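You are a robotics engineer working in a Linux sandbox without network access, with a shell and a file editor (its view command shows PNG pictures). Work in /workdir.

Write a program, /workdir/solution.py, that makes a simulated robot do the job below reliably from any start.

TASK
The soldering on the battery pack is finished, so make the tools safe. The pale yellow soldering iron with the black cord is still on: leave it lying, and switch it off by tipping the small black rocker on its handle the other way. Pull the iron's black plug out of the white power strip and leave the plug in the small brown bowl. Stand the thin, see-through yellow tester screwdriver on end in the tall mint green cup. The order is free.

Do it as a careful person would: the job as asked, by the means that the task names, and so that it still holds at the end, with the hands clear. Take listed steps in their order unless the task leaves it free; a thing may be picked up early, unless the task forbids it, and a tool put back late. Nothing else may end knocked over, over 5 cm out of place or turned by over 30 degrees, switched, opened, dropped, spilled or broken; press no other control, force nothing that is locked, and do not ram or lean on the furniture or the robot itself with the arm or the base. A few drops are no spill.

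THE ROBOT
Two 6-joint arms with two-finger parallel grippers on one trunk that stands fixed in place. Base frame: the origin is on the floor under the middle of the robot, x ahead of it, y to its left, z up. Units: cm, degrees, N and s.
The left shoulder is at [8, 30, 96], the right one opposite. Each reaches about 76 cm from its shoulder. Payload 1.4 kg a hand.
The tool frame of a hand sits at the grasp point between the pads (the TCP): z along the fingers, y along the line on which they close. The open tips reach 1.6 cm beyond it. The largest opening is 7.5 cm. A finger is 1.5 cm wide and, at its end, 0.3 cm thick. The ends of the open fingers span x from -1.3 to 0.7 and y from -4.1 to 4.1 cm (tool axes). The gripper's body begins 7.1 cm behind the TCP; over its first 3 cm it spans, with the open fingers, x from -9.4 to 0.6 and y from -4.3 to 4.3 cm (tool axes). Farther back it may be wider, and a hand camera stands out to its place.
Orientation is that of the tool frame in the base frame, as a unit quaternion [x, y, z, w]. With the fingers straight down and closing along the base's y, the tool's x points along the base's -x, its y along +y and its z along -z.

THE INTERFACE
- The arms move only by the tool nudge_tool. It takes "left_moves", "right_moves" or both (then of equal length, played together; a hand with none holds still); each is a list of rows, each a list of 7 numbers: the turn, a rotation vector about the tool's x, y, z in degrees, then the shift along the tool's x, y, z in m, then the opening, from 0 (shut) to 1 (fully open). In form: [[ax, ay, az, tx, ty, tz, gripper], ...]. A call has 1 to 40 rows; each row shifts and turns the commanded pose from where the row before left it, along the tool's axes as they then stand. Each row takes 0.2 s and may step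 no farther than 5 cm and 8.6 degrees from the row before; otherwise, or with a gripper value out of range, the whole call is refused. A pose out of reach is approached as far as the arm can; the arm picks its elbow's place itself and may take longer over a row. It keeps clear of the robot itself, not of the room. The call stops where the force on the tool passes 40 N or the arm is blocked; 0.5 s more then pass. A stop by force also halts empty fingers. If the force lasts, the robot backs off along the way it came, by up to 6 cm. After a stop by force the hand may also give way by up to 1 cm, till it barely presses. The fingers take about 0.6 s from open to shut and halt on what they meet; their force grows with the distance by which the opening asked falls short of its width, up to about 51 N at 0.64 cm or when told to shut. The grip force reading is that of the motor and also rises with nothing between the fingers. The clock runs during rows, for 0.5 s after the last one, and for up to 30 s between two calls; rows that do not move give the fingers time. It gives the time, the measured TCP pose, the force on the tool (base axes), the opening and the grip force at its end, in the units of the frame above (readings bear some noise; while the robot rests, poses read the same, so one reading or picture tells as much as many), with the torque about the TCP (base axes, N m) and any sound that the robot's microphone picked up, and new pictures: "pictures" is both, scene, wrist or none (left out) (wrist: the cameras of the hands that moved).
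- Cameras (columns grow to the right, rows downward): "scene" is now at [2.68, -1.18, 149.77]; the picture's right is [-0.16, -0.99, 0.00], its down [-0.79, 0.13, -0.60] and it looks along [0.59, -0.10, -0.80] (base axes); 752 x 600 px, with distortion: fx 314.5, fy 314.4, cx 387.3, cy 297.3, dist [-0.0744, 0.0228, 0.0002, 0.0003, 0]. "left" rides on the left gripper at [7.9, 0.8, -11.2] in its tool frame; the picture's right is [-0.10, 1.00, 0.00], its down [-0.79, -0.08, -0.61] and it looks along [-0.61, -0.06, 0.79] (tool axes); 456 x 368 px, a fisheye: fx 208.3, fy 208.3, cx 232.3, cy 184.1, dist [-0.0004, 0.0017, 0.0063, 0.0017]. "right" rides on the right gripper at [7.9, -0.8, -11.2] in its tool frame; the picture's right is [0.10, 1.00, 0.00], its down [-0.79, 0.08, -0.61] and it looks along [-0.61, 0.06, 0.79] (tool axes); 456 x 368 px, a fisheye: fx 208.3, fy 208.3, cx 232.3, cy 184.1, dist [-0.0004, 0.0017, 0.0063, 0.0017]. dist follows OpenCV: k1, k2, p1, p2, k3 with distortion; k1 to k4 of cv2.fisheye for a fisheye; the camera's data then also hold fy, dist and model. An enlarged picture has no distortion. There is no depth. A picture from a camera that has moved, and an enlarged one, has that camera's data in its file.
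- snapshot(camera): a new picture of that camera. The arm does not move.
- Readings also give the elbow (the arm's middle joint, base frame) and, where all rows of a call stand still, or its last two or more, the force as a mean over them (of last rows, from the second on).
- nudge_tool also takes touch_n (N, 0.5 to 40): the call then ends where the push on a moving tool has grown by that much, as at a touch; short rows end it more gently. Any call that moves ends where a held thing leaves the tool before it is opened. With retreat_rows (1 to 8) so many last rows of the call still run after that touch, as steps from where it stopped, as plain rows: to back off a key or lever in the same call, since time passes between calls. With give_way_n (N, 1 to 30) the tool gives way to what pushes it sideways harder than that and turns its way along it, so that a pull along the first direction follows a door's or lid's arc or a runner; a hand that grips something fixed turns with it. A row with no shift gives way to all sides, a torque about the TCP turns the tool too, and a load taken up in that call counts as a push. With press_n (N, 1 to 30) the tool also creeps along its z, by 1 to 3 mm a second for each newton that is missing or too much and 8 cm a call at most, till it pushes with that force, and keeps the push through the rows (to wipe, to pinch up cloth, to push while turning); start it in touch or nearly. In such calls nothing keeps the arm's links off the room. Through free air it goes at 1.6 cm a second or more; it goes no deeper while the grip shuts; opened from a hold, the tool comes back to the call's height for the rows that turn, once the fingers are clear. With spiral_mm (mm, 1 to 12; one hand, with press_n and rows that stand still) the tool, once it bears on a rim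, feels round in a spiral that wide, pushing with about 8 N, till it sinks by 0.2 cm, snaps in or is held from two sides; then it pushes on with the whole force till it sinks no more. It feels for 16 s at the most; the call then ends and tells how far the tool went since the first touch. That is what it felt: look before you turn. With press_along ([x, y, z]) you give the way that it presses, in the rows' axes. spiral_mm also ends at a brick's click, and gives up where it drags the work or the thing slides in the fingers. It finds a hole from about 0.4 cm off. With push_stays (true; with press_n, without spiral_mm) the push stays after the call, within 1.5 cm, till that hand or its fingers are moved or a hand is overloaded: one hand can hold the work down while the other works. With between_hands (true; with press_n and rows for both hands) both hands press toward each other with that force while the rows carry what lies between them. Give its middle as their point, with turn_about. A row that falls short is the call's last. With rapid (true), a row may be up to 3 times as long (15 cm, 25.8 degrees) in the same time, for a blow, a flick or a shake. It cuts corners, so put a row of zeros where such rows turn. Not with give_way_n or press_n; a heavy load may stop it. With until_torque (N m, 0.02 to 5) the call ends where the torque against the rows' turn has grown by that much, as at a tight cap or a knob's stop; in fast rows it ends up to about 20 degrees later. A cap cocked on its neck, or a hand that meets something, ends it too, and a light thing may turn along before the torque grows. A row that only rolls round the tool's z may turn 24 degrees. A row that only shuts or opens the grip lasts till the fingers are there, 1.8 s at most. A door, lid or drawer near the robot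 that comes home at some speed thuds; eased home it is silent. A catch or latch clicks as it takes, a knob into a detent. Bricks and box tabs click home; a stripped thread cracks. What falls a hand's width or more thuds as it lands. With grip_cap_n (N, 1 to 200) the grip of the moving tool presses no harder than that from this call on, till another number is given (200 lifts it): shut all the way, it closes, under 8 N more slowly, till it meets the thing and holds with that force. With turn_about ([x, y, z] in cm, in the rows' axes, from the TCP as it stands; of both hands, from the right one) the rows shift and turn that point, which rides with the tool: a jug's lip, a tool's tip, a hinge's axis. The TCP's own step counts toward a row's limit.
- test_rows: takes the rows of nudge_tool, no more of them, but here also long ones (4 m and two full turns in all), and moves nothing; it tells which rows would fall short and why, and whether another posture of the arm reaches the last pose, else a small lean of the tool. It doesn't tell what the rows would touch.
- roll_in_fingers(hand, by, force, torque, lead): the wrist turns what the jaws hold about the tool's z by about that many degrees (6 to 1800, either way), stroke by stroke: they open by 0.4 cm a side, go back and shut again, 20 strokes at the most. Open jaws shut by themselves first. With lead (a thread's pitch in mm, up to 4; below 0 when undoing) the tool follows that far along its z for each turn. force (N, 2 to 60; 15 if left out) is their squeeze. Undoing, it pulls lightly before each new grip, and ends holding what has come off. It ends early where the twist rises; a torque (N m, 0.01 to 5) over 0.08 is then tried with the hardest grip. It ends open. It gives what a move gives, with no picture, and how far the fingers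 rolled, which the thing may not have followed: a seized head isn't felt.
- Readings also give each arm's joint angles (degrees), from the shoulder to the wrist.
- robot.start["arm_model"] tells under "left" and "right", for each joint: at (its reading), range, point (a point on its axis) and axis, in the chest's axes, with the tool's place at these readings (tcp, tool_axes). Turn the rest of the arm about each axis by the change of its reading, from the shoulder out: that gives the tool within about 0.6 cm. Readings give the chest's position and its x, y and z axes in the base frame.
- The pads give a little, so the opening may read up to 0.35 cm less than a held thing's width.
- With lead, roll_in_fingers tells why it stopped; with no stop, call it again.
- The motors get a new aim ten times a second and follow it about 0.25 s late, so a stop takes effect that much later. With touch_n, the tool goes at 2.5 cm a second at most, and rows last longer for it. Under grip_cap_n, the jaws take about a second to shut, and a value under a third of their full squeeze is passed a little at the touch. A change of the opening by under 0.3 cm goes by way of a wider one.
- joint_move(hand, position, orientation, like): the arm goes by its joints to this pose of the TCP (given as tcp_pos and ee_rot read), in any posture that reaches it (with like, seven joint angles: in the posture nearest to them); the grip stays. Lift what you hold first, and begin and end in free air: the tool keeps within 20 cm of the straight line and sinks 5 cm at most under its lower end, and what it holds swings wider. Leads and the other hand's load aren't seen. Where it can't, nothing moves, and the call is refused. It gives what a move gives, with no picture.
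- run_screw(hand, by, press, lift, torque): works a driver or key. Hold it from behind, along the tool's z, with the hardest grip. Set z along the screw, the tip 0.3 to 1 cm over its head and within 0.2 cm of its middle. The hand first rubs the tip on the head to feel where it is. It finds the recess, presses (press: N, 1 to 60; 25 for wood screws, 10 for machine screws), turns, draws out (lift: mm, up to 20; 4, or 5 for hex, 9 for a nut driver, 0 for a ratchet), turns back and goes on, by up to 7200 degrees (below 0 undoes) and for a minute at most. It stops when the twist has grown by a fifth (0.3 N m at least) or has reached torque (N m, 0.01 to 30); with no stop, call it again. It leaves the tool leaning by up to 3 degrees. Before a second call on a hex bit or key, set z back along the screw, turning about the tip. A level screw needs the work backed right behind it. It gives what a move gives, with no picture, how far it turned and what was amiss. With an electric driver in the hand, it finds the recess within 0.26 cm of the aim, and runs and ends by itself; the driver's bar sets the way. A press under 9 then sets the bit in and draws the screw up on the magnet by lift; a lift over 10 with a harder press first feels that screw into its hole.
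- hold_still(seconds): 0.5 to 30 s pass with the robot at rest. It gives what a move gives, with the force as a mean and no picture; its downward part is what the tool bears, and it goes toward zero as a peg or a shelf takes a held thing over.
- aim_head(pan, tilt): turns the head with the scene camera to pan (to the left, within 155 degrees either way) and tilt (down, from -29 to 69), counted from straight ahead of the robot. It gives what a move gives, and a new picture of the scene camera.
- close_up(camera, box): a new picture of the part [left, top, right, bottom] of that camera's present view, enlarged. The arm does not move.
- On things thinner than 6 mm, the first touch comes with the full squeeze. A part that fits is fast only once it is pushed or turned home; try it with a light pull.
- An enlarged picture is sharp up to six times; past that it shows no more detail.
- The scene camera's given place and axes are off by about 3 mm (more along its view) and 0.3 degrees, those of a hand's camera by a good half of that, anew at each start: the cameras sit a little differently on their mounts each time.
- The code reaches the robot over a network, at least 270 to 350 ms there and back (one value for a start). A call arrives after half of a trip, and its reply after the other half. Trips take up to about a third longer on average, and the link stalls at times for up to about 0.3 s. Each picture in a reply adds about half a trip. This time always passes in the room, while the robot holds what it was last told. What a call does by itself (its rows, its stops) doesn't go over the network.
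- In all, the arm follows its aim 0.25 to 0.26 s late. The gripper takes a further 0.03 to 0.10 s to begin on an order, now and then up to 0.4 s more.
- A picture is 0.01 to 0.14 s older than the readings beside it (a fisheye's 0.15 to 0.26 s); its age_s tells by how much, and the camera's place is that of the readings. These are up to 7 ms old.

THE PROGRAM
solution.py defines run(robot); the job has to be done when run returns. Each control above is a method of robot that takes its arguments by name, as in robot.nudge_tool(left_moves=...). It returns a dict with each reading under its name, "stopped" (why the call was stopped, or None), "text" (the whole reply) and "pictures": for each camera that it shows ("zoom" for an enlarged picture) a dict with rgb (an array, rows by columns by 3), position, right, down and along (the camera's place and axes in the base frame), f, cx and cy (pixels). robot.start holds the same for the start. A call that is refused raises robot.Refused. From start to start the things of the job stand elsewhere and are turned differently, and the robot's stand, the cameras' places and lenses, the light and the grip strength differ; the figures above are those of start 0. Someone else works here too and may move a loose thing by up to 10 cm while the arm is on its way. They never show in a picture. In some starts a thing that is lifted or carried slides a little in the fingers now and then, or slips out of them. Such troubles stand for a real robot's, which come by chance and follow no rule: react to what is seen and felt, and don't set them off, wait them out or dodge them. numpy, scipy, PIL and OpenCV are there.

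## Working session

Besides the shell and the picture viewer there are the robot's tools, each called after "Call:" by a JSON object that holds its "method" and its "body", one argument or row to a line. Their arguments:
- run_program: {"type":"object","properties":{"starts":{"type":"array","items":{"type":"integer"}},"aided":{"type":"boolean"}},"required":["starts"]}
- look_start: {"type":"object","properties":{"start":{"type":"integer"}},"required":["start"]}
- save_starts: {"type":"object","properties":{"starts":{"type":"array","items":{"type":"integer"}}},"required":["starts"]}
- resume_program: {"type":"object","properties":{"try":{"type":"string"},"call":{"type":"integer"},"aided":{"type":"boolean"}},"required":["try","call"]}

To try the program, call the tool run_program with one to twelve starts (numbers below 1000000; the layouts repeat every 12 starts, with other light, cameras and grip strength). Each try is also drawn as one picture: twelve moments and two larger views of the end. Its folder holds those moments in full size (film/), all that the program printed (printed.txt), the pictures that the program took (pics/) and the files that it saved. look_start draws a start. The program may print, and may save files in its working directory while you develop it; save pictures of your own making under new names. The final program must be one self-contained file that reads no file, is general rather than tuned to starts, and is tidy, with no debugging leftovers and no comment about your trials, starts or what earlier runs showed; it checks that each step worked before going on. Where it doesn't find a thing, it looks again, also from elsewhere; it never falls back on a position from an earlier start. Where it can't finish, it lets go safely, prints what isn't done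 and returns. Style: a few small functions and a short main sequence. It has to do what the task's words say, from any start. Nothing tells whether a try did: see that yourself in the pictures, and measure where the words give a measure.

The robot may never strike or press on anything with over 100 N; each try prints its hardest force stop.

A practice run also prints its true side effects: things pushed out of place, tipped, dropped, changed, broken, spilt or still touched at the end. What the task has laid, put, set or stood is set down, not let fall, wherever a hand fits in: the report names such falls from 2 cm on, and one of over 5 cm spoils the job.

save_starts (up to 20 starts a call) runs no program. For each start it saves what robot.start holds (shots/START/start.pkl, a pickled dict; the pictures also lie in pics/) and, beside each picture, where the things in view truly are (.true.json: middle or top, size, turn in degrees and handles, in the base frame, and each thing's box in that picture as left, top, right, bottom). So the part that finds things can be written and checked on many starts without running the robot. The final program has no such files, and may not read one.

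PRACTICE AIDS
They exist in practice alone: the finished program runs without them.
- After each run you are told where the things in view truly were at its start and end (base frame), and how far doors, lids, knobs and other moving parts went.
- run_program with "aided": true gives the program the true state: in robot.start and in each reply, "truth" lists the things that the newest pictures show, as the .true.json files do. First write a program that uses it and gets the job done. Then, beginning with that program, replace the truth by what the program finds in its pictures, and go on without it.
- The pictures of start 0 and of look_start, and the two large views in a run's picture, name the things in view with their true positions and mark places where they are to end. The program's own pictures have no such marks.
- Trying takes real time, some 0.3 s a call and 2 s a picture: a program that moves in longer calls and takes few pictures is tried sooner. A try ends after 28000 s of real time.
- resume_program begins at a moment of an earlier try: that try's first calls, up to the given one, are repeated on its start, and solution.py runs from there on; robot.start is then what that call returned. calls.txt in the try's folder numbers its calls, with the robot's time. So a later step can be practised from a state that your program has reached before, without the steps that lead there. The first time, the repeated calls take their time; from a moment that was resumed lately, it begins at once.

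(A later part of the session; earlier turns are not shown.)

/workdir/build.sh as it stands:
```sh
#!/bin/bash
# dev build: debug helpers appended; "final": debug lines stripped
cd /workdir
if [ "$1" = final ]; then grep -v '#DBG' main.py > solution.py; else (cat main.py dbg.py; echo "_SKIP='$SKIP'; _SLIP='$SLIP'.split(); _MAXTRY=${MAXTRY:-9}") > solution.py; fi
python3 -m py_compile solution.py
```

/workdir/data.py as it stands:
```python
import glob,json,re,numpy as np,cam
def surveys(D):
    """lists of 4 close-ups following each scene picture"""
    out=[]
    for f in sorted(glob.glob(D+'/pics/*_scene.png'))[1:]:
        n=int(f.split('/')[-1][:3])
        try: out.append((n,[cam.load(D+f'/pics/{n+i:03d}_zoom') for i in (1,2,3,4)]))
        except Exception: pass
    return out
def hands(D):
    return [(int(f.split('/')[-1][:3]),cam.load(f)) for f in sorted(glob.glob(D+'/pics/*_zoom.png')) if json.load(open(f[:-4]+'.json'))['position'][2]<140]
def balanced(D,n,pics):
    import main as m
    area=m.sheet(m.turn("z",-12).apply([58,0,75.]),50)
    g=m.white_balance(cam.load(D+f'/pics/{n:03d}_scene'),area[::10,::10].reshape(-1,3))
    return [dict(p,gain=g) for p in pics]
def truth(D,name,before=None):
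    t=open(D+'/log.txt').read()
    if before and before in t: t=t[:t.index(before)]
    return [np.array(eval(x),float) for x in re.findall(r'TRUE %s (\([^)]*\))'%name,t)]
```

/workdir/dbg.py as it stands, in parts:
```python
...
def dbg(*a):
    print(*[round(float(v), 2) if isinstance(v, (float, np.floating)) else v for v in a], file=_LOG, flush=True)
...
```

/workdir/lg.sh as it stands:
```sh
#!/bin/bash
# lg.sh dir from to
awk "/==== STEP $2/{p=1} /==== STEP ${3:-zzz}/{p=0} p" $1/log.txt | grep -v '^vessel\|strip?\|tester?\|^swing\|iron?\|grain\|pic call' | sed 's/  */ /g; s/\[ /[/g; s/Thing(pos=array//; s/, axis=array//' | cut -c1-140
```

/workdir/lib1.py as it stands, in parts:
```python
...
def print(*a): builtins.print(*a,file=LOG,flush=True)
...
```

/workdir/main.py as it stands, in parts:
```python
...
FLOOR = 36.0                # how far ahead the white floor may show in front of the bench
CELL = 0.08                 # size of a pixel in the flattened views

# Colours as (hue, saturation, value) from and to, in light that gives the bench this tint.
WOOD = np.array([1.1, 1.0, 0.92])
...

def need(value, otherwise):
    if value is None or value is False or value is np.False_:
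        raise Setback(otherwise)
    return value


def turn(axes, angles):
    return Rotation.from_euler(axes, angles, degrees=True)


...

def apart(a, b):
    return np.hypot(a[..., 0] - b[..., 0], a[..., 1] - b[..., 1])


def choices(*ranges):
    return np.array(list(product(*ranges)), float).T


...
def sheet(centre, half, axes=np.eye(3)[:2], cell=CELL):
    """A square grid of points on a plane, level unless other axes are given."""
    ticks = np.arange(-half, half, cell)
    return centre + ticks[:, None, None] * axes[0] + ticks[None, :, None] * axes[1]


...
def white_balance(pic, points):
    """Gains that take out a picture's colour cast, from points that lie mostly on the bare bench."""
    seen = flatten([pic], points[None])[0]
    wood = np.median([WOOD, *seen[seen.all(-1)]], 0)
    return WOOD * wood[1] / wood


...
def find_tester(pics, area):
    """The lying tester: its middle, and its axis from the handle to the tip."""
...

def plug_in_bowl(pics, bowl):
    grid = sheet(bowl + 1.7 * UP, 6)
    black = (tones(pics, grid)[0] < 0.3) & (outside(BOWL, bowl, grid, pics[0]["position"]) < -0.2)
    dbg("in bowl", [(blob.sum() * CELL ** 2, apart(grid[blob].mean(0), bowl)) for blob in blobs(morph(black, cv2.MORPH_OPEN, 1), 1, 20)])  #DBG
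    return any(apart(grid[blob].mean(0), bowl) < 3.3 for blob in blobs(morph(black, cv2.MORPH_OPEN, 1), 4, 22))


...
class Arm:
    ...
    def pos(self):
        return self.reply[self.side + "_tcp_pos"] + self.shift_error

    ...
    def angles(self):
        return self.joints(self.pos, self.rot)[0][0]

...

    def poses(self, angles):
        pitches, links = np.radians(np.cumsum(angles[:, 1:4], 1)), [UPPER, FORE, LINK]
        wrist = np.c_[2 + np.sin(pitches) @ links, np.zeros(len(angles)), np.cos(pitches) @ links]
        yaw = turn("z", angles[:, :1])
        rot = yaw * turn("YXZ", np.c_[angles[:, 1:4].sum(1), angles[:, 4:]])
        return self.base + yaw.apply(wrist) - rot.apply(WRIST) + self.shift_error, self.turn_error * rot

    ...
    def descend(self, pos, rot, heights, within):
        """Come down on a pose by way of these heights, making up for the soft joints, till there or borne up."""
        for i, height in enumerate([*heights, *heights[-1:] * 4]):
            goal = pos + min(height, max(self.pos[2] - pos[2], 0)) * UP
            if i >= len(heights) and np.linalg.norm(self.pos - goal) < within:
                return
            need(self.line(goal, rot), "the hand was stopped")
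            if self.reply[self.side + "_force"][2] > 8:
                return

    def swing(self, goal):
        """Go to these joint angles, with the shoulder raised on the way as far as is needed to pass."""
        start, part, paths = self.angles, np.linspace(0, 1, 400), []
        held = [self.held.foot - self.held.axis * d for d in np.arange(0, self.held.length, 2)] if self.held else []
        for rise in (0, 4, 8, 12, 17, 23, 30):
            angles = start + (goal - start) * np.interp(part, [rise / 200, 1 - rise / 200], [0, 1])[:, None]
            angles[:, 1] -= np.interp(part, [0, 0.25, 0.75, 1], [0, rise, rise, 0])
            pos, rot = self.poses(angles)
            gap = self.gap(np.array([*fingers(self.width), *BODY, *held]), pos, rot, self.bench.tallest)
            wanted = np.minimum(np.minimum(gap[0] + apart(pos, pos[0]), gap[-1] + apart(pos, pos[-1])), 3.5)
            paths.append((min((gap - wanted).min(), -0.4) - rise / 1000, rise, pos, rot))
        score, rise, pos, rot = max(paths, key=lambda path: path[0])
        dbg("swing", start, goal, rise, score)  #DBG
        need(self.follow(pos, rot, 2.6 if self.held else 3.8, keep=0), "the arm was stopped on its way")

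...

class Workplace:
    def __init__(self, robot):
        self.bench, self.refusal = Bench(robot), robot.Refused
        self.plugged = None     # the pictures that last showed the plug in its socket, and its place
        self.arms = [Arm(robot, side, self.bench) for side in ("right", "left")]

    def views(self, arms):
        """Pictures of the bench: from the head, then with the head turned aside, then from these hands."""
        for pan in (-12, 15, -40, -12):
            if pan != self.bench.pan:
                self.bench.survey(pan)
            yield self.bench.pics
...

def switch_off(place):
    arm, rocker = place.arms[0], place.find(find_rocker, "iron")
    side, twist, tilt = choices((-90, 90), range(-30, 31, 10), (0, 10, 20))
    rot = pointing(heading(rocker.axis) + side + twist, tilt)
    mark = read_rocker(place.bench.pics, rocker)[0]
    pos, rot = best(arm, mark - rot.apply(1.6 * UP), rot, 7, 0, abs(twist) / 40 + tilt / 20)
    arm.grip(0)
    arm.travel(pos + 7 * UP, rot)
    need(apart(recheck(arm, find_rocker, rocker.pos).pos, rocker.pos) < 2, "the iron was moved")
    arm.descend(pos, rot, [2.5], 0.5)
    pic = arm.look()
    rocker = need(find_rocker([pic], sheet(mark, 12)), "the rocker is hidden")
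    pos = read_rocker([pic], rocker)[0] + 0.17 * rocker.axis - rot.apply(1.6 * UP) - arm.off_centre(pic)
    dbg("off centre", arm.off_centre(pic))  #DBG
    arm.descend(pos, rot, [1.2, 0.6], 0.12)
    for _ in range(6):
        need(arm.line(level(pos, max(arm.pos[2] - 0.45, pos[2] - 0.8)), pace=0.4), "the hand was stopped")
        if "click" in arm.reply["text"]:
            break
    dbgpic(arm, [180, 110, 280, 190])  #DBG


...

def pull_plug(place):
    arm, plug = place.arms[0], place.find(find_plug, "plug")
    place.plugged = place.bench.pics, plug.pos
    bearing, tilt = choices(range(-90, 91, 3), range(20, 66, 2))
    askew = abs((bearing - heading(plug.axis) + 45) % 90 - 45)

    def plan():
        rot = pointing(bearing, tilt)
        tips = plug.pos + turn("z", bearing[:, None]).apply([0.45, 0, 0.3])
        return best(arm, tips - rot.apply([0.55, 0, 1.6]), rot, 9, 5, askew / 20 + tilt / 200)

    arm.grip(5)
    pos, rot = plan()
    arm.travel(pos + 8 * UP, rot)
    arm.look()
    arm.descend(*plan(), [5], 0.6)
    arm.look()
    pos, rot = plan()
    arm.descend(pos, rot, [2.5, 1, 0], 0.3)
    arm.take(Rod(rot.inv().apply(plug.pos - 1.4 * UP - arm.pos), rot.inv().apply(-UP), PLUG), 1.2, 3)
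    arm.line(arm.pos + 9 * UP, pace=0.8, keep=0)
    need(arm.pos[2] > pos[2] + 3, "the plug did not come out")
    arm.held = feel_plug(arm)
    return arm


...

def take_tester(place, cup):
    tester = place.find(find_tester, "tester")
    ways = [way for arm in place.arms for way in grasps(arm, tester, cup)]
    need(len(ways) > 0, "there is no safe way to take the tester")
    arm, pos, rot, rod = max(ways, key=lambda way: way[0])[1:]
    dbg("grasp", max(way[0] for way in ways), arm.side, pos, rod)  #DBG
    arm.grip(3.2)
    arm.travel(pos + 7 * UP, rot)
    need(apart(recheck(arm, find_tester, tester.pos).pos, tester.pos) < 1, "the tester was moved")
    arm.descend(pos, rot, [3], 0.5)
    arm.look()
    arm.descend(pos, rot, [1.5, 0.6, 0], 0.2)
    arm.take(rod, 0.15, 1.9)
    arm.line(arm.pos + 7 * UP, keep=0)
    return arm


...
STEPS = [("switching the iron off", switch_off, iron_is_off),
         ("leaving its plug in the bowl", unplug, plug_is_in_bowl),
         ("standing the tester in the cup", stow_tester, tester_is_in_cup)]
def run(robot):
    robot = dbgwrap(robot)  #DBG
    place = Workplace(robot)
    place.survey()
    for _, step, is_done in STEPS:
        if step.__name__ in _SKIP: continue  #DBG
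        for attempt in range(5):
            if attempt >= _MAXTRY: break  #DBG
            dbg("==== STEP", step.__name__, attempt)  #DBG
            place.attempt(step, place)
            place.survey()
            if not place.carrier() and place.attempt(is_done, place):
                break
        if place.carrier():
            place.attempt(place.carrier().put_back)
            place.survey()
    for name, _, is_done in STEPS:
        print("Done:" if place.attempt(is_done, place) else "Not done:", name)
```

```bash
cd /workdir && ./lg.sh runs/023_start215 "stow_tester 0" | head -34; for s in 204 205 206 207 208 209 210 211 212 213 214 215; do grep -h 'FAKE' runs/023_start$s/log.txt | tr '\n' ' '; grep -B1 -h "pop" runs/023_start$s/log.txt | head -1 | sed 's/  */ /g'; done
```

```text
==== STEP stow_tester 0
FOUND cup [62.13 -3.02 75. ]
FAKE SHIFT cup [-5.88 2.56 0. ]
FOUND tester ([47.67, 13.68, 75.65])([0., 1., 0.]))
grasp 1.61 right [47.53 8.54 76.75] Rod(foot=array([-10.31, 0. , 7.23])([-0.87, 0. , 0.5 ]), length=14.8)
 mv 102.2 r 5 [16.46 -61.05 102.11] F [0.2 -0.4 0.2] w 3.19 
 mv 111.0 r 39 [32.4 -12.54 102.28] F [2.7 1.7 1.3] w 3.19 
 mv 114.9 r 15 [47.62 8.4 84.35] F [-7.2 -5.6 -1.3] w 3.19 
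look right True [0.02 -1.96 -0.55 -0.72 3.95 -4.02] tcp [47.81 10.32 84.56]
RECHECK ([47.69, 13.8 , 75.65])([-0.03, 1. , 0. ]))
 mv 118.0 r 6 [47.43 8.52 78.85] F [3.9 2.4 -0.2] w 3.19 
look right True [-0.01 -2.07 -0.68 -0.37 3.87 -3.93] tcp [47.41 10.48 79.4 ]
 mv 120.3 r 2 [47.43 8.43 78.37] F [-0.3 -1.7 -0.6] w 3.19 
 mv 121.8 r 3 [47.53 8.59 77.91] F [-4. -4.2 3. ] w 3.19 
 mv 123.2 r 3 [47.78 8.73 76.87] F [-9.8 -9.2 1. ] w 3.19 
 mv 124.5 r 2 [47.73 8.72 76.83] F [-4.4 -5. 1.2] w 3.19 
 mv 125.8 r 2 [47.73 8.73 76.87] F [4.5 3.1 1.4] w 3.19 
 mv 127.0 r 2 [47.7 8.7 76.84] F [0.2 -1.7 0.8] w 3.19 
 mv 128.3 r 2 [47.49 8.48 76.79] F [-4.5 -4. 1.5] w 3.19 
 mv 130.3 r 5 [47.23 8.31 76.7 ] F [-5. -5.6 1.1] w 1.4 
 mv 134.2 r 10 [47.1 8.04 82.43] F [-0.6 -0.7 -0.3] w 0.0 stopped in row 10 (right hand): the held thing left the tool; the commanded pose i
SETBACK stow_tester it slipped out of the fingers
 mv 136.2 r 5 [47.11 8.03 82.43] F [0.4 0.2 -0.3] w 1.51 
 mv 138.5 r 7 [47.14 8.01 87.94] F [-4. -4.4 -1.6] w 1.51 
 mv 142.2 r 14 [32.43 -12.09 102.04] F [2.5 2.8 2.9] w 1.51 
 mv 150.9 r 39 [16.78 -61.26 101.63] F [0.4 -0.3 0.2] w 1.51 
FOUND cup [62.13 -3.01 75. ]
in cup 0.0
==== STEP stow_tester 1
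FOUND cup [62.13 -3.01 75. ]
FOUND tester ([47.01, 14.33, 75.65])([-0.07, 1. , -0. ]))
grasp 1.45 right [47.5 9.11 76.73] Rod(foot=array([9.75, -0. , 8.14])([0.82, -0. , 0.57]), length=14.8)
 mv 164.4 r 5 [16.73 -61.28 101.63] F [0.5 1. 0.4] w 3.19 
 mv 170.9 r 28 [34.7 -8.84 103.07] F [3.9 1. 2. ] w 3.19 
FAKE SHIFT bowl [ 5.92 -3.8   0.  ] FAKE SHIFT cup [ 4.37 -2.94  0.  ]  pic call 18
FAKE SHIFT bowl [-7.67 -1.07  0.  ] FAKE SHIFT cup [-7.12  1.4   0.  ]  pic call 18
FAKE SHIFT bowl [-3.81  3.24  0.  ] FAKE SHIFT cup [-4.32  6.28  0.  ]  pic call 18
FAKE SHIFT bowl [-4.19  6.22  0.  ] FAKE SHIFT cup [-0.22 -6.34  0.  ]  pic call 19
FAKE SHIFT bowl [-8.17 -4.49  0.  ] FAKE SHIFT cup [-7.68  5.48  0.  ]  pic call 19
FAKE SHIFT bowl [ 1.29 -4.96  0.  ] FAKE SHIFT cup [-7.44 -1.49  0.  ]  pic call 19
FAKE SHIFT bowl [-5.13  5.62  0.  ] FAKE SHIFT cup [-2.36  3.71  0.  ]  pic call 19
FAKE SHIFT bowl [-3.76 -5.48  0.  ] FAKE SHIFT cup [8.03 3.29 0.  ]  pic call 19
FAKE SHIFT bowl [0.06 7.71 0.  ] FAKE SHIFT cup [2.8  4.35 0.  ]  pic call 18
FAKE SHIFT bowl [1.69 5.32 0.  ] FAKE SHIFT cup [-8.64 -1.97  0.  ]  pic call 21
FAKE SHIFT bowl [-4.89  2.09  0.  ] FAKE SHIFT cup [ 3.75 -7.4   0.  ]  pic call 18
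FAKE SHIFT bowl [-2.54 -8.39  0.  ] FAKE SHIFT cup [-5.88  2.56  0.  ]  pic call 18
```

```bash
cd /workdir && ls *.py; for f in runs/0{05,06,07,08,09,10,11,12,13,14,15,16,17,18}*/solution.py; do echo "$(echo $f | cut -c6-8) $(grep -h 'self.aim\[0\]' $f | sed 's/^ *//' | head -1)"; done 2>/dev/null | uniq; cat runs/*/log.txt | grep '  mv' | sed 's/.* w [0-9.]* *//' | sed 's/[-0-9.]\+/N/g' | sort | uniq -c | sort -rn | cut -c1-330 | head -14
```

```text
cam.py
data.py
dbg.py
endpic.py
kin.py
lib0.py
lib1.py
main.py
main_v1.py
main_v2.py
main_v3.py
main_v4.py
main_v5.py
mont.py
reg.py
solution.py
study.py
t.py
t2.py
t3.py
t4.py
t5.py
t6.py
t7.py
t8.py
t9.py
w.py
w2.py
005 
006 
007 
008 
009 
010 pos = pos + left * (self.aim[0] - pos[0])
011 pos = pos + left * (self.aim[0] - pos[0])
012 
013 pos = pos + left * np.clip(self.aim[0] - pos[0], [-2, -2, -1.3], 2.5)
014 pos = pos + left * np.clip(self.aim[0] - pos[0], [-2, -2, -1.3], 2.5)
015 pos = pos + left * np.clip(self.aim[0] - pos[0], [-2, -2, -1.3], 2.5)
016 pos = pos + left * np.clip(self.aim[0] - pos[0], [-2, -2, -1.3], 2.5)
017 pos = pos + left * np.clip(self.aim[0] + self.shift_error - pos[0], [-2, -2, -1.3], 2.5)
018 pos = pos + left * np.clip(self.aim[0] + self.shift_error - pos[0], [-2, -2, -1.3], 2.5)
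   4789 
    137 stops so far: N
     86 heard: pop
     67 stops so far: N, the hardest at N N
     37 heard: click
     13 right hand out of reach, approached as far as the arm can: row N (row N: the arm can't take that pose from this posture; short by N cm and N degrees)
      7 stopped in row N (right hand): the arm was blocked (hand on something outside); the commanded pose is now the measured one stops so far: N stopped in row N (right hand): the arm was blocked (hand on something outside); the commanded pose is now the measured one
      6 heard: thud
      4 heard: thud, thud
      3 stopped in row N (right hand): the held thing left the tool; the commanded pose is now the measured one heard: pop stopped in row N (right hand): the held thing left the tool; the commanded pose is now the measured one
      3 right hand out of reach, approached as far as the arm can: row N (row N: the arm is stretched; short by N cm and N degrees)
      2 stopped in row N (right hand): the held thing left the tool; the commanded pose is now the measured one stopped in row N (right hand): the held thing left the tool; the commanded pose is now the measured one
      2 stopped in row N (right hand): the force on the tool passed its limit at N N (the readings are from after the stop); the commanded pose is now the measured one stops so far: N, the hardest at N N stopped in row N (right hand): the force on the tool passed its limit at N N (the readings are from after the stop); the comma
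      1 stopped in row N (right hand): the held thing left the tool; the commanded pose is now the measured one heard: thud, thud stopped in row N (right hand): the held thing left the tool; the commanded pose is now the measured one
```

```bash
cd /workdir && python3 - <<'E'
import glob,re,numpy as np
n=0
for f in sorted(glob.glob('runs/01[4-9]*/log.txt')+glob.glob('runs/02*/log.txt')):
    step=''
    for l in open(f):
        if l.startswith('===='): step=l.split()[2]+l.split()[3]
        m=re.match(r'  mv (\S+) (\w) (\d+) \[(.*?)\] F \[(.*?)\] w (\S+)',l)
        if m:
            n+=1
            p=np.array(m[4].split(),float);F=np.array(m[5].split(),float)
            if F[2]>7.5 and p[2]>79.9: print(f[5:17],step,m[1],m[2],p,F,m[6])
print(n)
E
```

```text
015_start153 unplug0 141.8 r [ 75.   -40.72  80.43] [-7.   1.5  8.4] 5.06
015_start153 unplug0 143.1 r [ 75.   -40.8   80.38] [-6.5  0.7  9. ] 5.06
015_start153 unplug0 144.3 r [ 75.03 -40.71  80.35] [ 0.   0.7 10.6] 5.06
015_start153 unplug0 146.3 r [ 74.88 -41.64  80.26] [-3.8 -1.5 10.4] 2.55
017_start162 unplug2 140.9 r [ 78.63 -43.46  80.29] [-4.2  0.  11.8] 4.2
017_start164 unplug3 176.9 r [ 67.28 -35.77  79.92] [-0.4  0.3  7.8] 4.2
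017_start167 unplug1 88.3 r [ 67.26 -29.87  79.98] [-9.2 -0.5  7.9] 4.21
023_start211 stow_tester0 102.1 r [ 5.308e+01 -6.000e-02  8.163e+01] [-4.4 -2.7  8.2] 3.18
023_start211 stow_tester0 105.0 r [5.374e+01 8.000e-02 8.144e+01] [-10.2  -5.4  18.1] 3.15
023_start211 stow_tester0 107.2 r [54.45  0.67 81.6 ] [-3.5 -0.7 16.8] 0.0
023_start211 stow_tester0 109.8 r [54.14  0.54 81.54] [-6.3 -2.1 17.4] 1.5
3804
```

```bash
cd /workdir && ls -d runs/012*; head -c 1800 runs/012*/solution.py; echo; head -c 1500 $(ls -d runs/012* | head -1)/printed.txt; diff <(sed -n '/def send/,/def line/p' runs/011_start120/solution.py) <(sed -n '/def send/,/def line/p' $(ls -d runs/013* | head -1)/solution.py)
```

```text
runs/012_start120
import numpy as np
from scipy.spatial.transform import Rotation as R
def run(robot):
    r=robot.nudge_tool(right_moves=[[0]*7])
    rot=R.from_quat(r['right_ee_rot'])
    for i in range(10):
        d=rot.inv().apply([0,0,0.003])
        r=robot.nudge_tool(right_moves=[[0,0,0,*d,0]]*3)
        z=robot.close_up(camera='right',box=[160,100,300,212])
        t=[t for t in z.get('truth',[]) if t['name']=='iron plug']
        print(r['right_tcp_pos'],r['right_force'],r['right_gripper_width'],r['right_gripper_force'],'pop' in r['text'],[(x['centre'],x.get('tilt')) for x in t])

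[69.53, -40.97, 80.55] [1.8, 0.0, -0.3] 2.19 51.3 False [([69.5, -40.5, 79.6], 1)]
[69.54, -40.9, 80.63] [-5.7, 0.7, -3.2] 2.19 51.0 False [([69.5, -40.5, 79.6], 1)]
[69.52, -40.93, 80.72] [-8.3, 0.8, -6.9] 2.19 50.7 False [([69.5, -40.5, 79.6], 1)]
[69.49, -40.9, 80.82] [-5.2, 1.2, -9.1] 2.19 50.7 False [([69.5, -40.5, 79.7], 1)]
[69.47, -40.85, 81.18] [-3.3, 0.5, -8.1] 2.19 50.9 False [([69.4, -40.5, 80.0], 2)]
[69.12, -40.77, 83.34] [7.0, -1.5, -2.9] 2.16 50.9 True [([69.1, -40.4, 81.3], 11)]
[69.0, -40.74, 84.23] [0.1, 0.1, -3.3] 2.16 51.0 False [([68.9, -40.4, 82.2], 10)]
[68.99, -40.78, 85.19] [-4.8, 1.3, -2.2] 2.16 51.3 False [([69.0, -40.4, 83.1], 10)]
[69.14, -40.79, 86.35] [-1.0, -0.4, -1.1] 2.16 50.9 False [([69.1, -40.4, 84.3], 11)]
[69.22, -40.77, 87.5] [-2.4, 0.0, -2.3] 2.16 50.7 False [([69.2, -40.4, 85.4], 11)]
18c18
<         pos = pos + left * (self.aim[0] - pos[0])
---
>         pos = pos + left * np.clip(self.aim[0] - pos[0], [-2, -2, -1.3], 2.5)
27c27
<         if self.held and self.width < 0.2:
---
>         if self.held and (self.width < 0.05 or "left the tool" in self.reply["text"]):
```

```bash
cd /workdir && cat > solution.py <<'E'
import numpy as np
def run(robot):
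    def go(dz,g,n=4,dx=0):
        r=robot.nudge_tool(right_moves=[[0,0,0,-dx/100/n,0,-dz/100/n,g]]*n)
        extra=[l for l in r["text"].split("\n") if not l.startswith(("left_","right_","chest","head","clock"))]
        print(dz,g,r['right_tcp_pos'],r['right_force'],r['stopped'],extra)
    go(0,.4,8,13)
    go(-22,.4,15)
    go(0,.4)
    for i in range(5): go(-2,.4)
    go(10,.4,10); go(0,.4)
    for i in range(5): go(-2,.4)
    go(0,0,5); go(0,.2,5)
    go(10,.2,10); go(0,.2)
    go(-6,.2)
    for i in range(8): go(-0.5,.2,2)
    go(10,.2,10); go(0,.2)
E
```

```text
(no output)
```

Call:
{"method": "run_program", "body": {
  "starts": [0]
}}

```text
start 0: the program ran to its end; ended at 52 s after 30 calls; force stops 1, the hardest at 43 N; side effects: none; picture: runs/024_start0/film.png
truly, at the start (base frame, cm): iron switch middle [35.5, -6.4, 77.3], turned to 12.0 degrees (shut -12.0, open 12.0); iron plug middle [69.5, -40.5, 79.6], turned -90.0 degrees; brown scrap bowl middle [61.3, -20.1, 76.4], turned 178.0 degrees; neon mains tester middle [47.3, 8.1, 75.7], turned -85.0 degrees; mint pen cup middle [54.3, -7.7, 79.6], turned 177.0 degrees; white balance wire middle [32.2, 16.5, 79.7]; grey power lead middle [40.9, 24.1, 77.9]; red power lead middle [27.5, 16.2, 79.0]; work lamp head middle [56.2, 29.3, 91.9], turned to -0.0 degrees (shut -35.0, open 35.0); tweezers leg middle [33.7, 28.7, 75.4], turned to -0.0 degrees (shut 0.0, open 5.0); steel tweezers middle [33.7, 30.1, 75.4], turned -69.0 degrees; bare battery pack middle [34.7, 17.4, 77.3], turned -106.0 degrees; battery case lid middle [45.2, 32.2, 76.5], turned 88.0 degrees; glue gun cord middle [44.8, 35.2, 75.1]; soldering iron middle [37.8, -1.7, 76.0], turned -118.0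 degrees; solder spool middle [47.5, 24.0, 76.3], turned -90.0 degrees
truly, at the end (base frame, cm): iron switch middle [35.5, -6.4, 77.3], turned to 12.0 degrees (shut -12.0, open 12.0); iron plug middle [69.5, -40.5, 79.6], turned -90.0 degrees; brown scrap bowl middle [61.3, -20.1, 76.4], turned 178.0 degrees; neon mains tester middle [47.3, 8.1, 75.7], turned -85.0 degrees; mint pen cup middle [54.3, -7.7, 79.6], turned 177.0 degrees; soldering iron middle [37.8, -1.7, 76.0], turned -118.0 degrees; iron cord middle [38.1, -29.4, 68.3]; yellow balance wire middle [32.8, 19.0, 79.5]; red balance wire middle [33.1, 18.1, 79.8]; white balance wire middle [32.2, 16.5, 79.7]; red half case middle [40.0, -42.8, 76.0], turned -87.0 degrees; grey power lead middle [40.9, 24.1, 77.9]; red power lead middle [27.5, 16.2, 79.0]; work lamp head middle [56.2, 29.3, 91.9], turned to -0.0 degrees (shut -35.0, open 35.0); tweezers leg middle [33.7, 28.7, 75.4], turned to -0.0 degrees (shut 0.0, open 5.0); steel tweezers middle [33.7, 30.1, 75.4], turned -69.0 degrees
truly, parts that move: iron switch turns from -12 (shut) to 12 (open) degrees: 12 at the start, 12 to 12 on the way, 12 at the end; work lamp head turns from -35 (shut) to 35 (open) degrees: -0 at the start, -0 to -0 on the way, -0 at the end; tweezers leg turns from 0 (shut) to 5 (open) degrees: -0 at the start, -0 to -0 on the way, -0 at the end
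out the tool's z of: [100.0, -150.0]", 'stops so far: 1, the hardest at 43 N']
0 0 [31.34, -18.03, 76.63] [-0.8, 0.0, 3.2] None ["right joints allow a turn about the tool's z of: [100.0, -150.0]", 'stops so far: 1, the hardest at 43 N']
0 0.2 [31.3, -18.41, 76.65] [-1.1, -0.4, 4.1] None ["right joints allow a turn about the tool's z of: [100.0, -150.0]", 'stops so far: 1, the hardest at 43 N']
10 0.2 [30.91, -18.7, 85.71] [0.5, 0.1, -1.4] None ["right joints allow a turn about the tool's z of: [100.0, -140.0]", 'stops so far: 1, the hardest at 43 N']
0 0.2 [30.93, -18.7, 85.7] [0.6, 0.3, -2.6] None ["right joints allow a turn about the tool's z of: [100.0, -140.0]", 'stops so far: 1, the hardest at 43 N']
-6 0.2 [31.2, -18.43, 80.39] [0.8, 0.1, 3.3] None ["right joints allow a turn about the tool's z of: [100.0, -150.0]", 'stops so far: 1, the hardest at 43 N']
-0.5 0.2 [31.31, -18.45, 79.86] [-1.3, 0.1, 1.5] None ["right joints allow a turn about the tool's z of: [100.0, -150.0]", 'stops so far: 1, the hardest at 43 N']
-0.5 0.2 [31.28, -18.43, 79.44] [0.2, -0.5, 1.7] None ["right joints allow a turn about the tool's z of: [100.0, -150.0]", 'stops so far: 1, the hardest at 43 N']
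-0.5 0.2 [31.26, -18.42, 78.91] [-0.4, -1.0, 1.8] None ["right joints allow a turn about the tool's z of: [100.0, -150.0]", 'stops so far: 1, the hardest at 43 N']
-0.5 0.2 [31.26, -18.42, 78.36] [1.0, 1.0, 2.0] None ["right joints allow a turn about the tool's z of: [100.0, -150.0]", 'stops so far: 1, the hardest at 43 N']
-0.5 0.2 [31.29, -18.44, 77.97] [0.1, 0.2, 1.1] None ["right joints allow a turn about the tool's z of: [100.0, -150.0]", 'stops so far: 1, the hardest at 43 N']
-0.5 0.2 [31.29, -18.39, 77.4] [-0.4, 0.0, 1.5] None ["right joints allow a turn about the tool's z of: [100.0, -150.0]", 'stops so far: 1, the hardest at 43 N']
-0.5 0.2 [31.28, -18.46, 76.87] [-2.7, -1.5, 3.1] None ["right joints allow a turn about the tool's z of: [100.0, -150.0]", 'stops so far: 1, the hardest at 43 N']
-0.5 0.2 [31.31, -18.4, 76.64] [-0.7, -0.9, 4.8] None ["right joints allow a turn about the tool's z of: [100.0, -150.0]", 'stops so far: 1, the hardest at 43 N']
10 0.2 [30.91, -18.62, 85.69] [0.6, 0.1, -2.5] None ["right joints allow a turn about the tool's z of: [100.0, -150.0]", 'stops so far: 1, the hardest at 43 N']
0 0.2 [30.93, -18.61, 85.69] [-0.5, -0.6, -1.5] None ["right joints allow a turn about the tool's z of: [100.0, -150.0]", 'stops so far: 1, the hardest at 43 N']
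```

```bash
cd /workdir && ./build.sh; sed 's/\[".*//' runs/024_start0/printed.txt | cut -c1-120 | head -18
```

```text
0 0.4 [30.55, -18.66, 103.29] [-4.4, -1.7, -2.5] None ['right hand out of reach, approached as far as the arm can: row 3
-22 0.4 [31.1, -18.43, 81.51] [2.3, 1.7, 1.1] None 
0 0.4 [31.01, -18.45, 81.45] [-0.9, -0.2, 1.6] None 
-2 0.4 [31.03, -18.41, 79.48] [0.0, 0.4, 2.0] None 
-2 0.4 [31.11, -18.36, 77.46] [-1.0, 0.3, 1.7] None 
-2 0.4 [31.14, -18.38, 76.6] [-2.7, -0.5, 11.4] None 
-2 0.4 [31.13, -18.28, 76.46] [-3.2, -3.8, 28.3] None 
-2 0.4 [30.15, -18.63, 76.7] [-1.7, -0.2, 3.9] stopped in row 4 (right hand): the force on the tool passed its limit at 
10 0.4 [30.91, -18.52, 85.61] [-0.2, 0.3, -2.1] None 
0 0.4 [30.92, -18.51, 85.62] [-0.2, 0.7, -1.7] None 
-2 0.4 [31.24, -18.36, 84.43] [0.2, -0.6, 1.7] None 
-2 0.4 [31.36, -18.32, 82.43] [-0.6, 0.1, 2.7] None 
-2 0.4 [31.26, -18.27, 80.51] [0.7, -0.2, 1.2] None 
-2 0.4 [31.29, -18.24, 78.49] [-0.6, -0.7, 3.2] None 
-2 0.4 [31.27, -18.24, 76.65] [-0.5, 0.1, 3.2] None 
0 0 [31.34, -18.03, 76.63] [-0.8, 0.0, 3.2] None 
0 0.2 [31.3, -18.41, 76.65] [-1.1, -0.4, 4.1] None 
10 0.2 [30.91, -18.7, 85.71] [0.5, 0.1, -1.4] None 
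```

```bash
cd /workdir && cat > solution.py <<'E'
import numpy as np
def run(robot):
    def go(dz,g,n=4,dx=0):
        r=robot.nudge_tool(right_moves=[[0,0,0,-dx/100/n,0,-dz/100/n,g]]*n)
        print(dz,g,r['right_tcp_pos'],r['right_force'],r['stopped'], 'reach' in r['text'])
    go(-17,.4,15); go(0,.4,8,15)
    go(-3,.4); go(3,.4); go(0,.4)
    go(-8,.4,8)
    for i in range(4): go(-1,.4)
    go(12,.4,12); go(0,.4)
    go(-8,.4,8)
    for i in range(4): go(-1,.4)
    go(0,0,5); go(0,.2,5)
    go(12,.2,12); go(0,.2)
    go(-8,.2,8)
    for i in range(4): go(-1,.2)
    robot.hold_still(seconds=5); robot.aim_head(pan=0,tilt=50)
    go(12,.2,12); go(0,.2)
E
```

```text
(no output)
```

Call:
{"method": "run_program", "body": {
  "starts": [0]
}}

```text
start 0: the program ran to its end; ended at 63 s after 30 calls; force stops 1, the hardest at 40 N; side effects: none; picture: runs/025_start0/film.png
truly, at the start (base frame, cm): iron switch middle [35.5, -6.4, 77.3], turned to 12.0 degrees (shut -12.0, open 12.0); iron plug middle [69.5, -40.5, 79.6], turned -90.0 degrees; brown scrap bowl middle [61.3, -20.1, 76.4], turned 178.0 degrees; neon mains tester middle [47.3, 8.1, 75.7], turned -85.0 degrees; mint pen cup middle [54.3, -7.7, 79.6], turned 177.0 degrees; white balance wire middle [32.2, 16.5, 79.7]; grey power lead middle [40.9, 24.1, 77.9]; red power lead middle [27.5, 16.2, 79.0]; work lamp head middle [56.2, 29.3, 91.9], turned to -0.0 degrees (shut -35.0, open 35.0); tweezers leg middle [33.7, 28.7, 75.4], turned to -0.0 degrees (shut 0.0, open 5.0); steel tweezers middle [33.7, 30.1, 75.4], turned -69.0 degrees; bare battery pack middle [34.7, 17.4, 77.3], turned -106.0 degrees; battery case lid middle [45.2, 32.2, 76.5], turned 88.0 degrees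; glue gun cord middle [44.8, 35.2, 75.1]; soldering iron middle [37.8, -1.7, 76.0], turned -118.0 degrees; solder spool middle [47.5, 24.0, 76.3], turned -90.0 degrees
truly, at the end (base frame, cm): iron switch middle [35.5, -6.4, 77.3], turned to 12.0 degrees (shut -12.0, open 12.0); iron plug middle [69.5, -40.5, 79.6], turned -90.0 degrees; brown scrap bowl middle [61.3, -20.1, 76.4], turned 178.0 degrees; neon mains tester middle [47.3, 8.1, 75.7], turned -85.0 degrees; mint pen cup middle [54.3, -7.7, 79.6], turned 177.0 degrees; soldering iron middle [37.8, -1.7, 76.0], turned -118.0 degrees; iron cord middle [38.1, -29.4, 68.3]; red balance wire middle [33.1, 18.1, 79.8]; white balance wire middle [32.2, 16.5, 79.7]; red half case middle [40.0, -42.8, 76.0], turned -87.0 degrees; grey power lead middle [40.9, 24.1, 77.9]; red power lead middle [27.5, 16.2, 79.0]; work lamp head middle [56.2, 29.3, 91.9], turned to -0.0 degrees (shut -35.0, open 35.0); tweezers leg middle [33.7, 28.7, 75.4], turned to -0.0 degrees (shut 0.0, open 5.0); steel tweezers middle [33.7, 30.1, 75.4], turned -69.0 degrees; bare battery pack middle [34.7, 17.4, 77.3], turned -106.0 degrees
truly, parts that move: iron switch turns from -12 (shut) to 12 (open) degrees: 12 at the start, 12 to 12 on the way, 12 at the end; work lamp head turns from -35 (shut) to 35 (open) degrees: -0 at the start, -0 to -0 on the way, -0 at the end; tweezers leg turns from 0 (shut) to 5 (open) degrees: -0 at the start, -0 to -0 on the way, -0 at the end
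-17 0.4 [27.77, -18.61, 86.7] [0.3, -1.2, 2.4] None False
0 0.4 [42.49, -18.54, 86.59] [-9.0, -2.5, -0.5] None False
-3 0.4 [42.86, -18.41, 83.91] [0.0, -0.4, 1.4] None False
3 0.4 [42.3, -18.64, 85.62] [-5.3, 0.4, -2.2] None False
0 0.4 [42.34, -18.6, 85.68] [0.3, 0.8, -1.7] None False
-8 0.4 [42.82, -18.48, 78.89] [-1.5, -0.2, 1.1] None False
-1 0.4 [42.87, -18.42, 77.88] [0.4, 0.2, 1.8] None False
-1 0.4 [42.83, -18.39, 76.93] [-1.1, 0.1, 1.5] None False
-1 0.4 [42.76, -18.43, 76.61] [-1.0, -0.4, 6.1] None False
-1 0.4 [42.77, -18.44, 76.56] [-3.4, -2.0, 9.7] None False
12 0.4 [42.28, -18.62, 85.56] [-0.8, 0.9, -2.3] None False
0 0.4 [42.29, -18.61, 85.56] [-0.1, 0.8, -1.3] None False
-8 0.4 [42.79, -18.49, 78.94] [0.0, 0.4, 2.5] None False
-1 0.4 [42.86, -18.43, 77.92] [-0.7, 0.1, 1.2] None False
-1 0.4 [42.86, -18.44, 76.93] [-0.9, -0.1, 1.5] None False
-1 0.4 [42.89, -18.42, 76.61] [0.1, -0.3, 5.4] None False
-1 0.4 [42.91, -18.4, 76.56] [-2.2, -0.3, 10.9] None False
0 0 [43.01, -17.45, 76.74] [0.6, 0.4, 1.5] stopped in row 1 (right hand): the force on the tool passed its limit at 40 N (the readings are from after the stop); the commanded pose is now the measured one False
0 0.2 [43.03, -17.44, 76.72] [-0.3, -0.1, 0.7] None False
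12 0.2 [42.56, -17.8, 87.78] [1.2, 1.1, -3.1] None False
0 0.2 [42.59, -17.81, 87.77] [0.2, 1.3, -2.1] None False
-8 0.2 [43.18, -17.58, 81.01] [0.0, 0.6, 2.2] None False
-1 0.2 [43.22, -17.56, 80.13] [-0.6, -0.3, 2.0] None False
-1 0.2 [43.25, -17.53, 79.1] [1.0, 0.0, 1.8] None False
-1 0.2 [43.24, -17.52, 78.12] [-4.2, -1.8, 2.4] None False
-1 0.2 [43.24, -17.48, 77.16] [-1.9, -0.3, 1.9] None False
12 0.2 [42.44, -17.9, 87.87] [0.0, 1.0, -3.0] None False
0 0.2 [42.44, -17.9, 87.86] [0.6, 0.0, -2.1] None False
```

```bash
cd /workdir && ./build.sh; cat runs/025_start0/printed.txt | cut -c1-120
```

```text
-17 0.4 [27.77, -18.61, 86.7] [0.3, -1.2, 2.4] None False
0 0.4 [42.49, -18.54, 86.59] [-9.0, -2.5, -0.5] None False
-3 0.4 [42.86, -18.41, 83.91] [0.0, -0.4, 1.4] None False
3 0.4 [42.3, -18.64, 85.62] [-5.3, 0.4, -2.2] None False
0 0.4 [42.34, -18.6, 85.68] [0.3, 0.8, -1.7] None False
-8 0.4 [42.82, -18.48, 78.89] [-1.5, -0.2, 1.1] None False
-1 0.4 [42.87, -18.42, 77.88] [0.4, 0.2, 1.8] None False
-1 0.4 [42.83, -18.39, 76.93] [-1.1, 0.1, 1.5] None False
-1 0.4 [42.76, -18.43, 76.61] [-1.0, -0.4, 6.1] None False
-1 0.4 [42.77, -18.44, 76.56] [-3.4, -2.0, 9.7] None False
12 0.4 [42.28, -18.62, 85.56] [-0.8, 0.9, -2.3] None False
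0 0.4 [42.29, -18.61, 85.56] [-0.1, 0.8, -1.3] None False
-8 0.4 [42.79, -18.49, 78.94] [0.0, 0.4, 2.5] None False
-1 0.4 [42.86, -18.43, 77.92] [-0.7, 0.1, 1.2] None False
-1 0.4 [42.86, -18.44, 76.93] [-0.9, -0.1, 1.5] None False
-1 0.4 [42.89, -18.42, 76.61] [0.1, -0.3, 5.4] None False
-1 0.4 [42.91, -18.4, 76.56] [-2.2, -0.3, 10.9] None False
0 0 [43.01, -17.45, 76.74] [0.6, 0.4, 1.5] stopped in row 1 (right hand): the force on the tool passed its limit at 40 N
0 0.2 [43.03, -17.44, 76.72] [-0.3, -0.1, 0.7] None False
12 0.2 [42.56, -17.8, 87.78] [1.2, 1.1, -3.1] None False
0 0.2 [42.59, -17.81, 87.77] [0.2, 1.3, -2.1] None False
-8 0.2 [43.18, -17.58, 81.01] [0.0, 0.6, 2.2] None False
-1 0.2 [43.22, -17.56, 80.13] [-0.6, -0.3, 2.0] None False
-1 0.2 [43.25, -17.53, 79.1] [1.0, 0.0, 1.8] None False
-1 0.2 [43.24, -17.52, 78.12] [-4.2, -1.8, 2.4] None False
-1 0.2 [43.24, -17.48, 77.16] [-1.9, -0.3, 1.9] None False
12 0.2 [42.44, -17.9, 87.87] [0.0, 1.0, -3.0] None False
0 0.2 [42.44, -17.9, 87.86] [0.6, 0.0, -2.1] None False
```

```bash
cd /workdir && python3 - <<'E'
s=open('main.py').read()
def rep(a,b,n=1):
    global s
    assert s.count(a)==n,(a,s.count(a))
    s=s.replace(a,b)
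rep('''            if self.reply[self.side + "_force"][2] > 8:
                return
''','''            if self.reply[self.side + "_force"][2] > 8:
                need(self.pos[2] < pos[2] + 2.5, "something is in the way")
                return
''')
rep("[-2, -2, -1.3], 2.5)","[-2, -2, -5], 2.5)")
rep('''tester.pos) < 1, "the tester was moved")''','''tester.pos) < 1.5, "the tester was moved")''')
open('main.py','w').write(s)
E
cat > t10.py <<'E'
import data, main as m, main_v5 as o, numpy as np, glob, re
for x in (m,o): x.dbg=lambda *a:None; x.dbgimg=lambda *a:None
area=m.sheet(m.turn("z",-12).apply([58,0,75.]),50)
for D in sorted(glob.glob('runs/023_*')+glob.glob('runs/022_*')):
    n,pics=data.surveys(D)[0]; pics=data.balanced(D,n,pics)
    t=o.find_tester(pics,area); sub=m.sheet(t.pos,20)
    res=[]
    views=[pics]+[[dict(p,gain=m.white_balance(p,sub[::10,::10].reshape(-1,3)))] for n,p in data.hands(D) if m.apart(np.array(p['position']),t.pos)<22 and p['f']<450]
    for v in views:
        a,b=o.find_tester(v,sub),m.find_tester(v,sub)
        if a or b: res.append('%.2f/%.2f'%(m.apart(a.pos,b.pos),a.axis@b.axis) if a and b else 'old' if a else 'new')
    print(D[5:],res,flush=True)
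E
python3 t10.py
```

```text
022_start192 ['0.00/1.00', '0.00/1.00', '0.00/1.00', '0.02/1.00', '0.00/1.00', '0.00/1.00']
022_start193 ['0.00/1.00', '0.00/1.00', '0.00/1.00', '0.00/1.00']
022_start194 ['0.00/1.00', '0.00/1.00', '0.00/1.00']
022_start195 ['0.00/1.00', '0.00/1.00', '0.00/1.00', '0.00/1.00', '0.00/1.00']
022_start196 ['0.00/1.00', '0.00/1.00']
022_start197 ['0.00/1.00', '0.00/1.00', '0.00/1.00', '0.00/1.00', '0.22/1.00']
022_start198 ['0.00/1.00', '0.00/1.00', '0.01/1.00']
022_start199 ['0.00/1.00', '0.00/1.00', '0.00/1.00']
022_start200 ['0.00/1.00', '0.00/1.00', '0.00/1.00', '0.00/1.00', '0.03/1.00']
022_start201 ['0.00/1.00', '0.00/1.00', '0.00/1.00', '0.00/1.00']
022_start202 ['0.00/1.00', '0.00/1.00', '0.00/1.00', '0.00/1.00', '0.00/1.00', '0.00/1.00']
022_start203 ['0.00/1.00', '0.00/1.00', '0.00/1.00', '0.00/1.00', '0.00/1.00']
023_start204 ['0.00/1.00', '0.00/1.00']
023_start205 ['0.00/1.00', '0.00/1.00', '0.00/1.00', '0.00/1.00']
023_start206 ['0.00/1.00', '0.00/1.00', '0.00/1.00']
023_start207 ['0.00/1.00', '0.00/1.00', '0.00/1.00', '0.01/1.00']
023_start208 ['0.00/1.00', '0.00/1.00', '0.00/1.00', '0.00/1.00']
023_start209 ['0.00/1.00', '0.00/1.00', '0.00/1.00', '0.00/1.00']
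023_start210 ['0.00/1.00', '0.00/1.00', '0.00/1.00']
023_start211 ['0.00/1.00', '0.00/1.00', '0.00/1.00', '0.00/1.00', '0.00/1.00', '0.00/1.00', '0.01/1.00']
023_start212 ['0.00/1.00', '0.00/1.00', '0.00/1.00', '0.00/1.00']
023_start213 ['0.00/1.00', '0.00/1.00']
023_start214 ['0.00/1.00', '0.00/1.00', '0.00/1.00']
023_start215 ['0.00/1.00', '0.00/1.00', '0.00/1.00', '0.00/1.00', '0.00/1.00', '0.00/1.00', '0.00/1.00']
```

```bash
cd /workdir && python3 - <<'E'
s=open('main.py').read()
def doc(head,text,indent=4):
    global s
    assert s.count(head+'\n')==1,(head,s.count(head+'\n'))
    s=s.replace(head+'\n',head+'\n'+' '*indent+'"""'+text+'"""\n')
doc('def need(value, otherwise):','The value, or a setback for this reason if it is missing or false.')
doc('def apart(a, b):','The level distance between points.')
doc('def choices(*ranges):','All combinations of these values, one array for each range.')
doc('def plug_in_bowl(pics, bowl):',"Whether a black lump, thicker than the cord, lies within the bowl's outline.")
doc('    def poses(self, angles):','Hand poses for joint angles.',8)
doc('def switch_off(place):',"Press the rocker's O end down with the shut fingertips, in short steps till it clicks.")
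doc('def pull_plug(place):','Take the plug low down, just over the strip, and draw it straight up.')
doc('def take_tester(place, cup):','Pick the tester up with the hand that has the safer way; that arm is returned.')
doc('class Workplace:','The bench and both arms.')
s=s.replace('''class Workplace:
    """The bench and both arms."""
''','''class Workplace:
    """The bench and both arms."""

''')
s=s.replace('''        for attempt in range(5):
            if attempt >= _MAXTRY: break  #DBG
            dbg("==== STEP", step.__name__, attempt)  #DBG
''','''        for _ in range(ATTEMPTS):
            if _ >= _MAXTRY: break  #DBG
            dbg("==== STEP", step.__name__, _)  #DBG
''')
s=s.replace('''CELL = 0.08                 # size of a pixel in the flattened views
''','''CELL = 0.08                 # size of a pixel in the flattened views
ATTEMPTS = 5                # at each step
''')
s=s.replace('''    for _, step, is_done in STEPS:
''','''    for _, step, is_done in STEPS:
''')
open('main.py','w').write(s)
E
./build.sh final && grep -n -i 'dbg\|_SKIP\|_SLIP\|_MAXTRY\|open(\|imwrite\|truth\|start [0-9]' solution.py; awk 'length>120' solution.py; wc -l solution.py; python3 - <<'E'
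import ast,builtins
src=open('/workdir/solution.py').read(); t=ast.parse(src)
names=[n.id for n in ast.walk(t) if isinstance(n,ast.Name) and isinstance(n.ctx,ast.Load)]+[n.attr for n in ast.walk(t) if isinstance(n,ast.Attribute)]
defs=[n.name for n in ast.walk(t) if isinstance(n,(ast.FunctionDef,ast.ClassDef))]+[x.id for n in t.body if isinstance(n,ast.Assign) for tg in n.targets for x in ast.walk(tg) if isinstance(x,ast.Name)]
print('unused:',[d for d in defs if d not in names])
stored={n.id for n in ast.walk(t) if isinstance(n,ast.Name) and isinstance(n.ctx,ast.Store)}|{a.arg for n in ast.walk(t) if isinstance(n,ast.arguments) for a in n.args+([n.vararg] if n.vararg else [])}|set(defs)|{(a.asname or a.name) for n in ast.walk(t) if isinstance(n,(ast.Import,ast.ImportFrom)) for a in n.names}|{n.name for n in ast.walk(t) if isinstance(n,ast.ExceptHandler)}
print('undefined:',{n.id for n in ast.walk(t) if isinstance(n,ast.Name) and n.id not in stored and not hasattr(builtins,n.id)})
for f in [n for n in ast.walk(t) if isinstance(n,ast.FunctionDef)]:
    st={n.id for n in ast.walk(f) if isinstance(n,ast.Name) and isinstance(n.ctx,ast.Store)}; ld={n.id for n in ast.walk(f) if isinstance(n,ast.Name) and isinstance(n.ctx,ast.Load)}
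    if st-ld-{'_'}: print(f.name,st-ld-{'_'})
E
tail -28 solution.py
```

```text
877 solution.py
unused: ['run', '__init__', '__init__', '__init__']
undefined: set()
swing {'score'}
def stow_tester(place):
    cup = place.find(partial(find_vessel, CUP), "cup")
    arm = place.carrier() or take_tester(place, cup)
    put_in(arm, CUP, cup, cup_options, see_tester)
    arm.grip(3.6)
    arm.line(arm.pos - arm.rot.apply(5 * UP) + 2 * UP)
    place.bench.tallest = TESTER


STEPS = [("switching the iron off", switch_off, iron_is_off),
         ("leaving its plug in the bowl", unplug, plug_is_in_bowl),
         ("standing the tester in the cup", stow_tester, tester_is_in_cup)]


def run(robot):
    place = Workplace(robot)
    place.survey()
    for _, step, is_done in STEPS:
        for _ in range(ATTEMPTS):
            place.attempt(step, place)
            place.survey()
            if not place.carrier() and place.attempt(is_done, place):
                break
        if place.carrier():
            place.attempt(place.carrier().put_back)
            place.survey()
    for name, _, is_done in STEPS:
        print("Done:" if place.attempt(is_done, place) else "Not done:", name)
```

```bash
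cd /workdir && python3 - <<'E'
s=open('main.py').read()
def rep(a,b,n=1):
    global s
    assert s.count(a)==n,(a,s.count(a))
    s=s.replace(a,b)
rep("- rise / 1000, rise, pos, rot))","- rise / 1000, pos, rot))")
rep("score, rise, pos, rot = max(paths, key=lambda path: path[0])","_, pos, rot = max(paths, key=lambda path: path[0])")
rep('dbg("swing", start, goal, rise, score)','dbg("swing", start, goal, _)')
open('main.py','w').write(s)
E
./build.sh final && cp solution.py final_a.py && md5sum solution.py
```

```text
1ba6a772a45d8b4dc6fb52fcfbeb848e  solution.py
```

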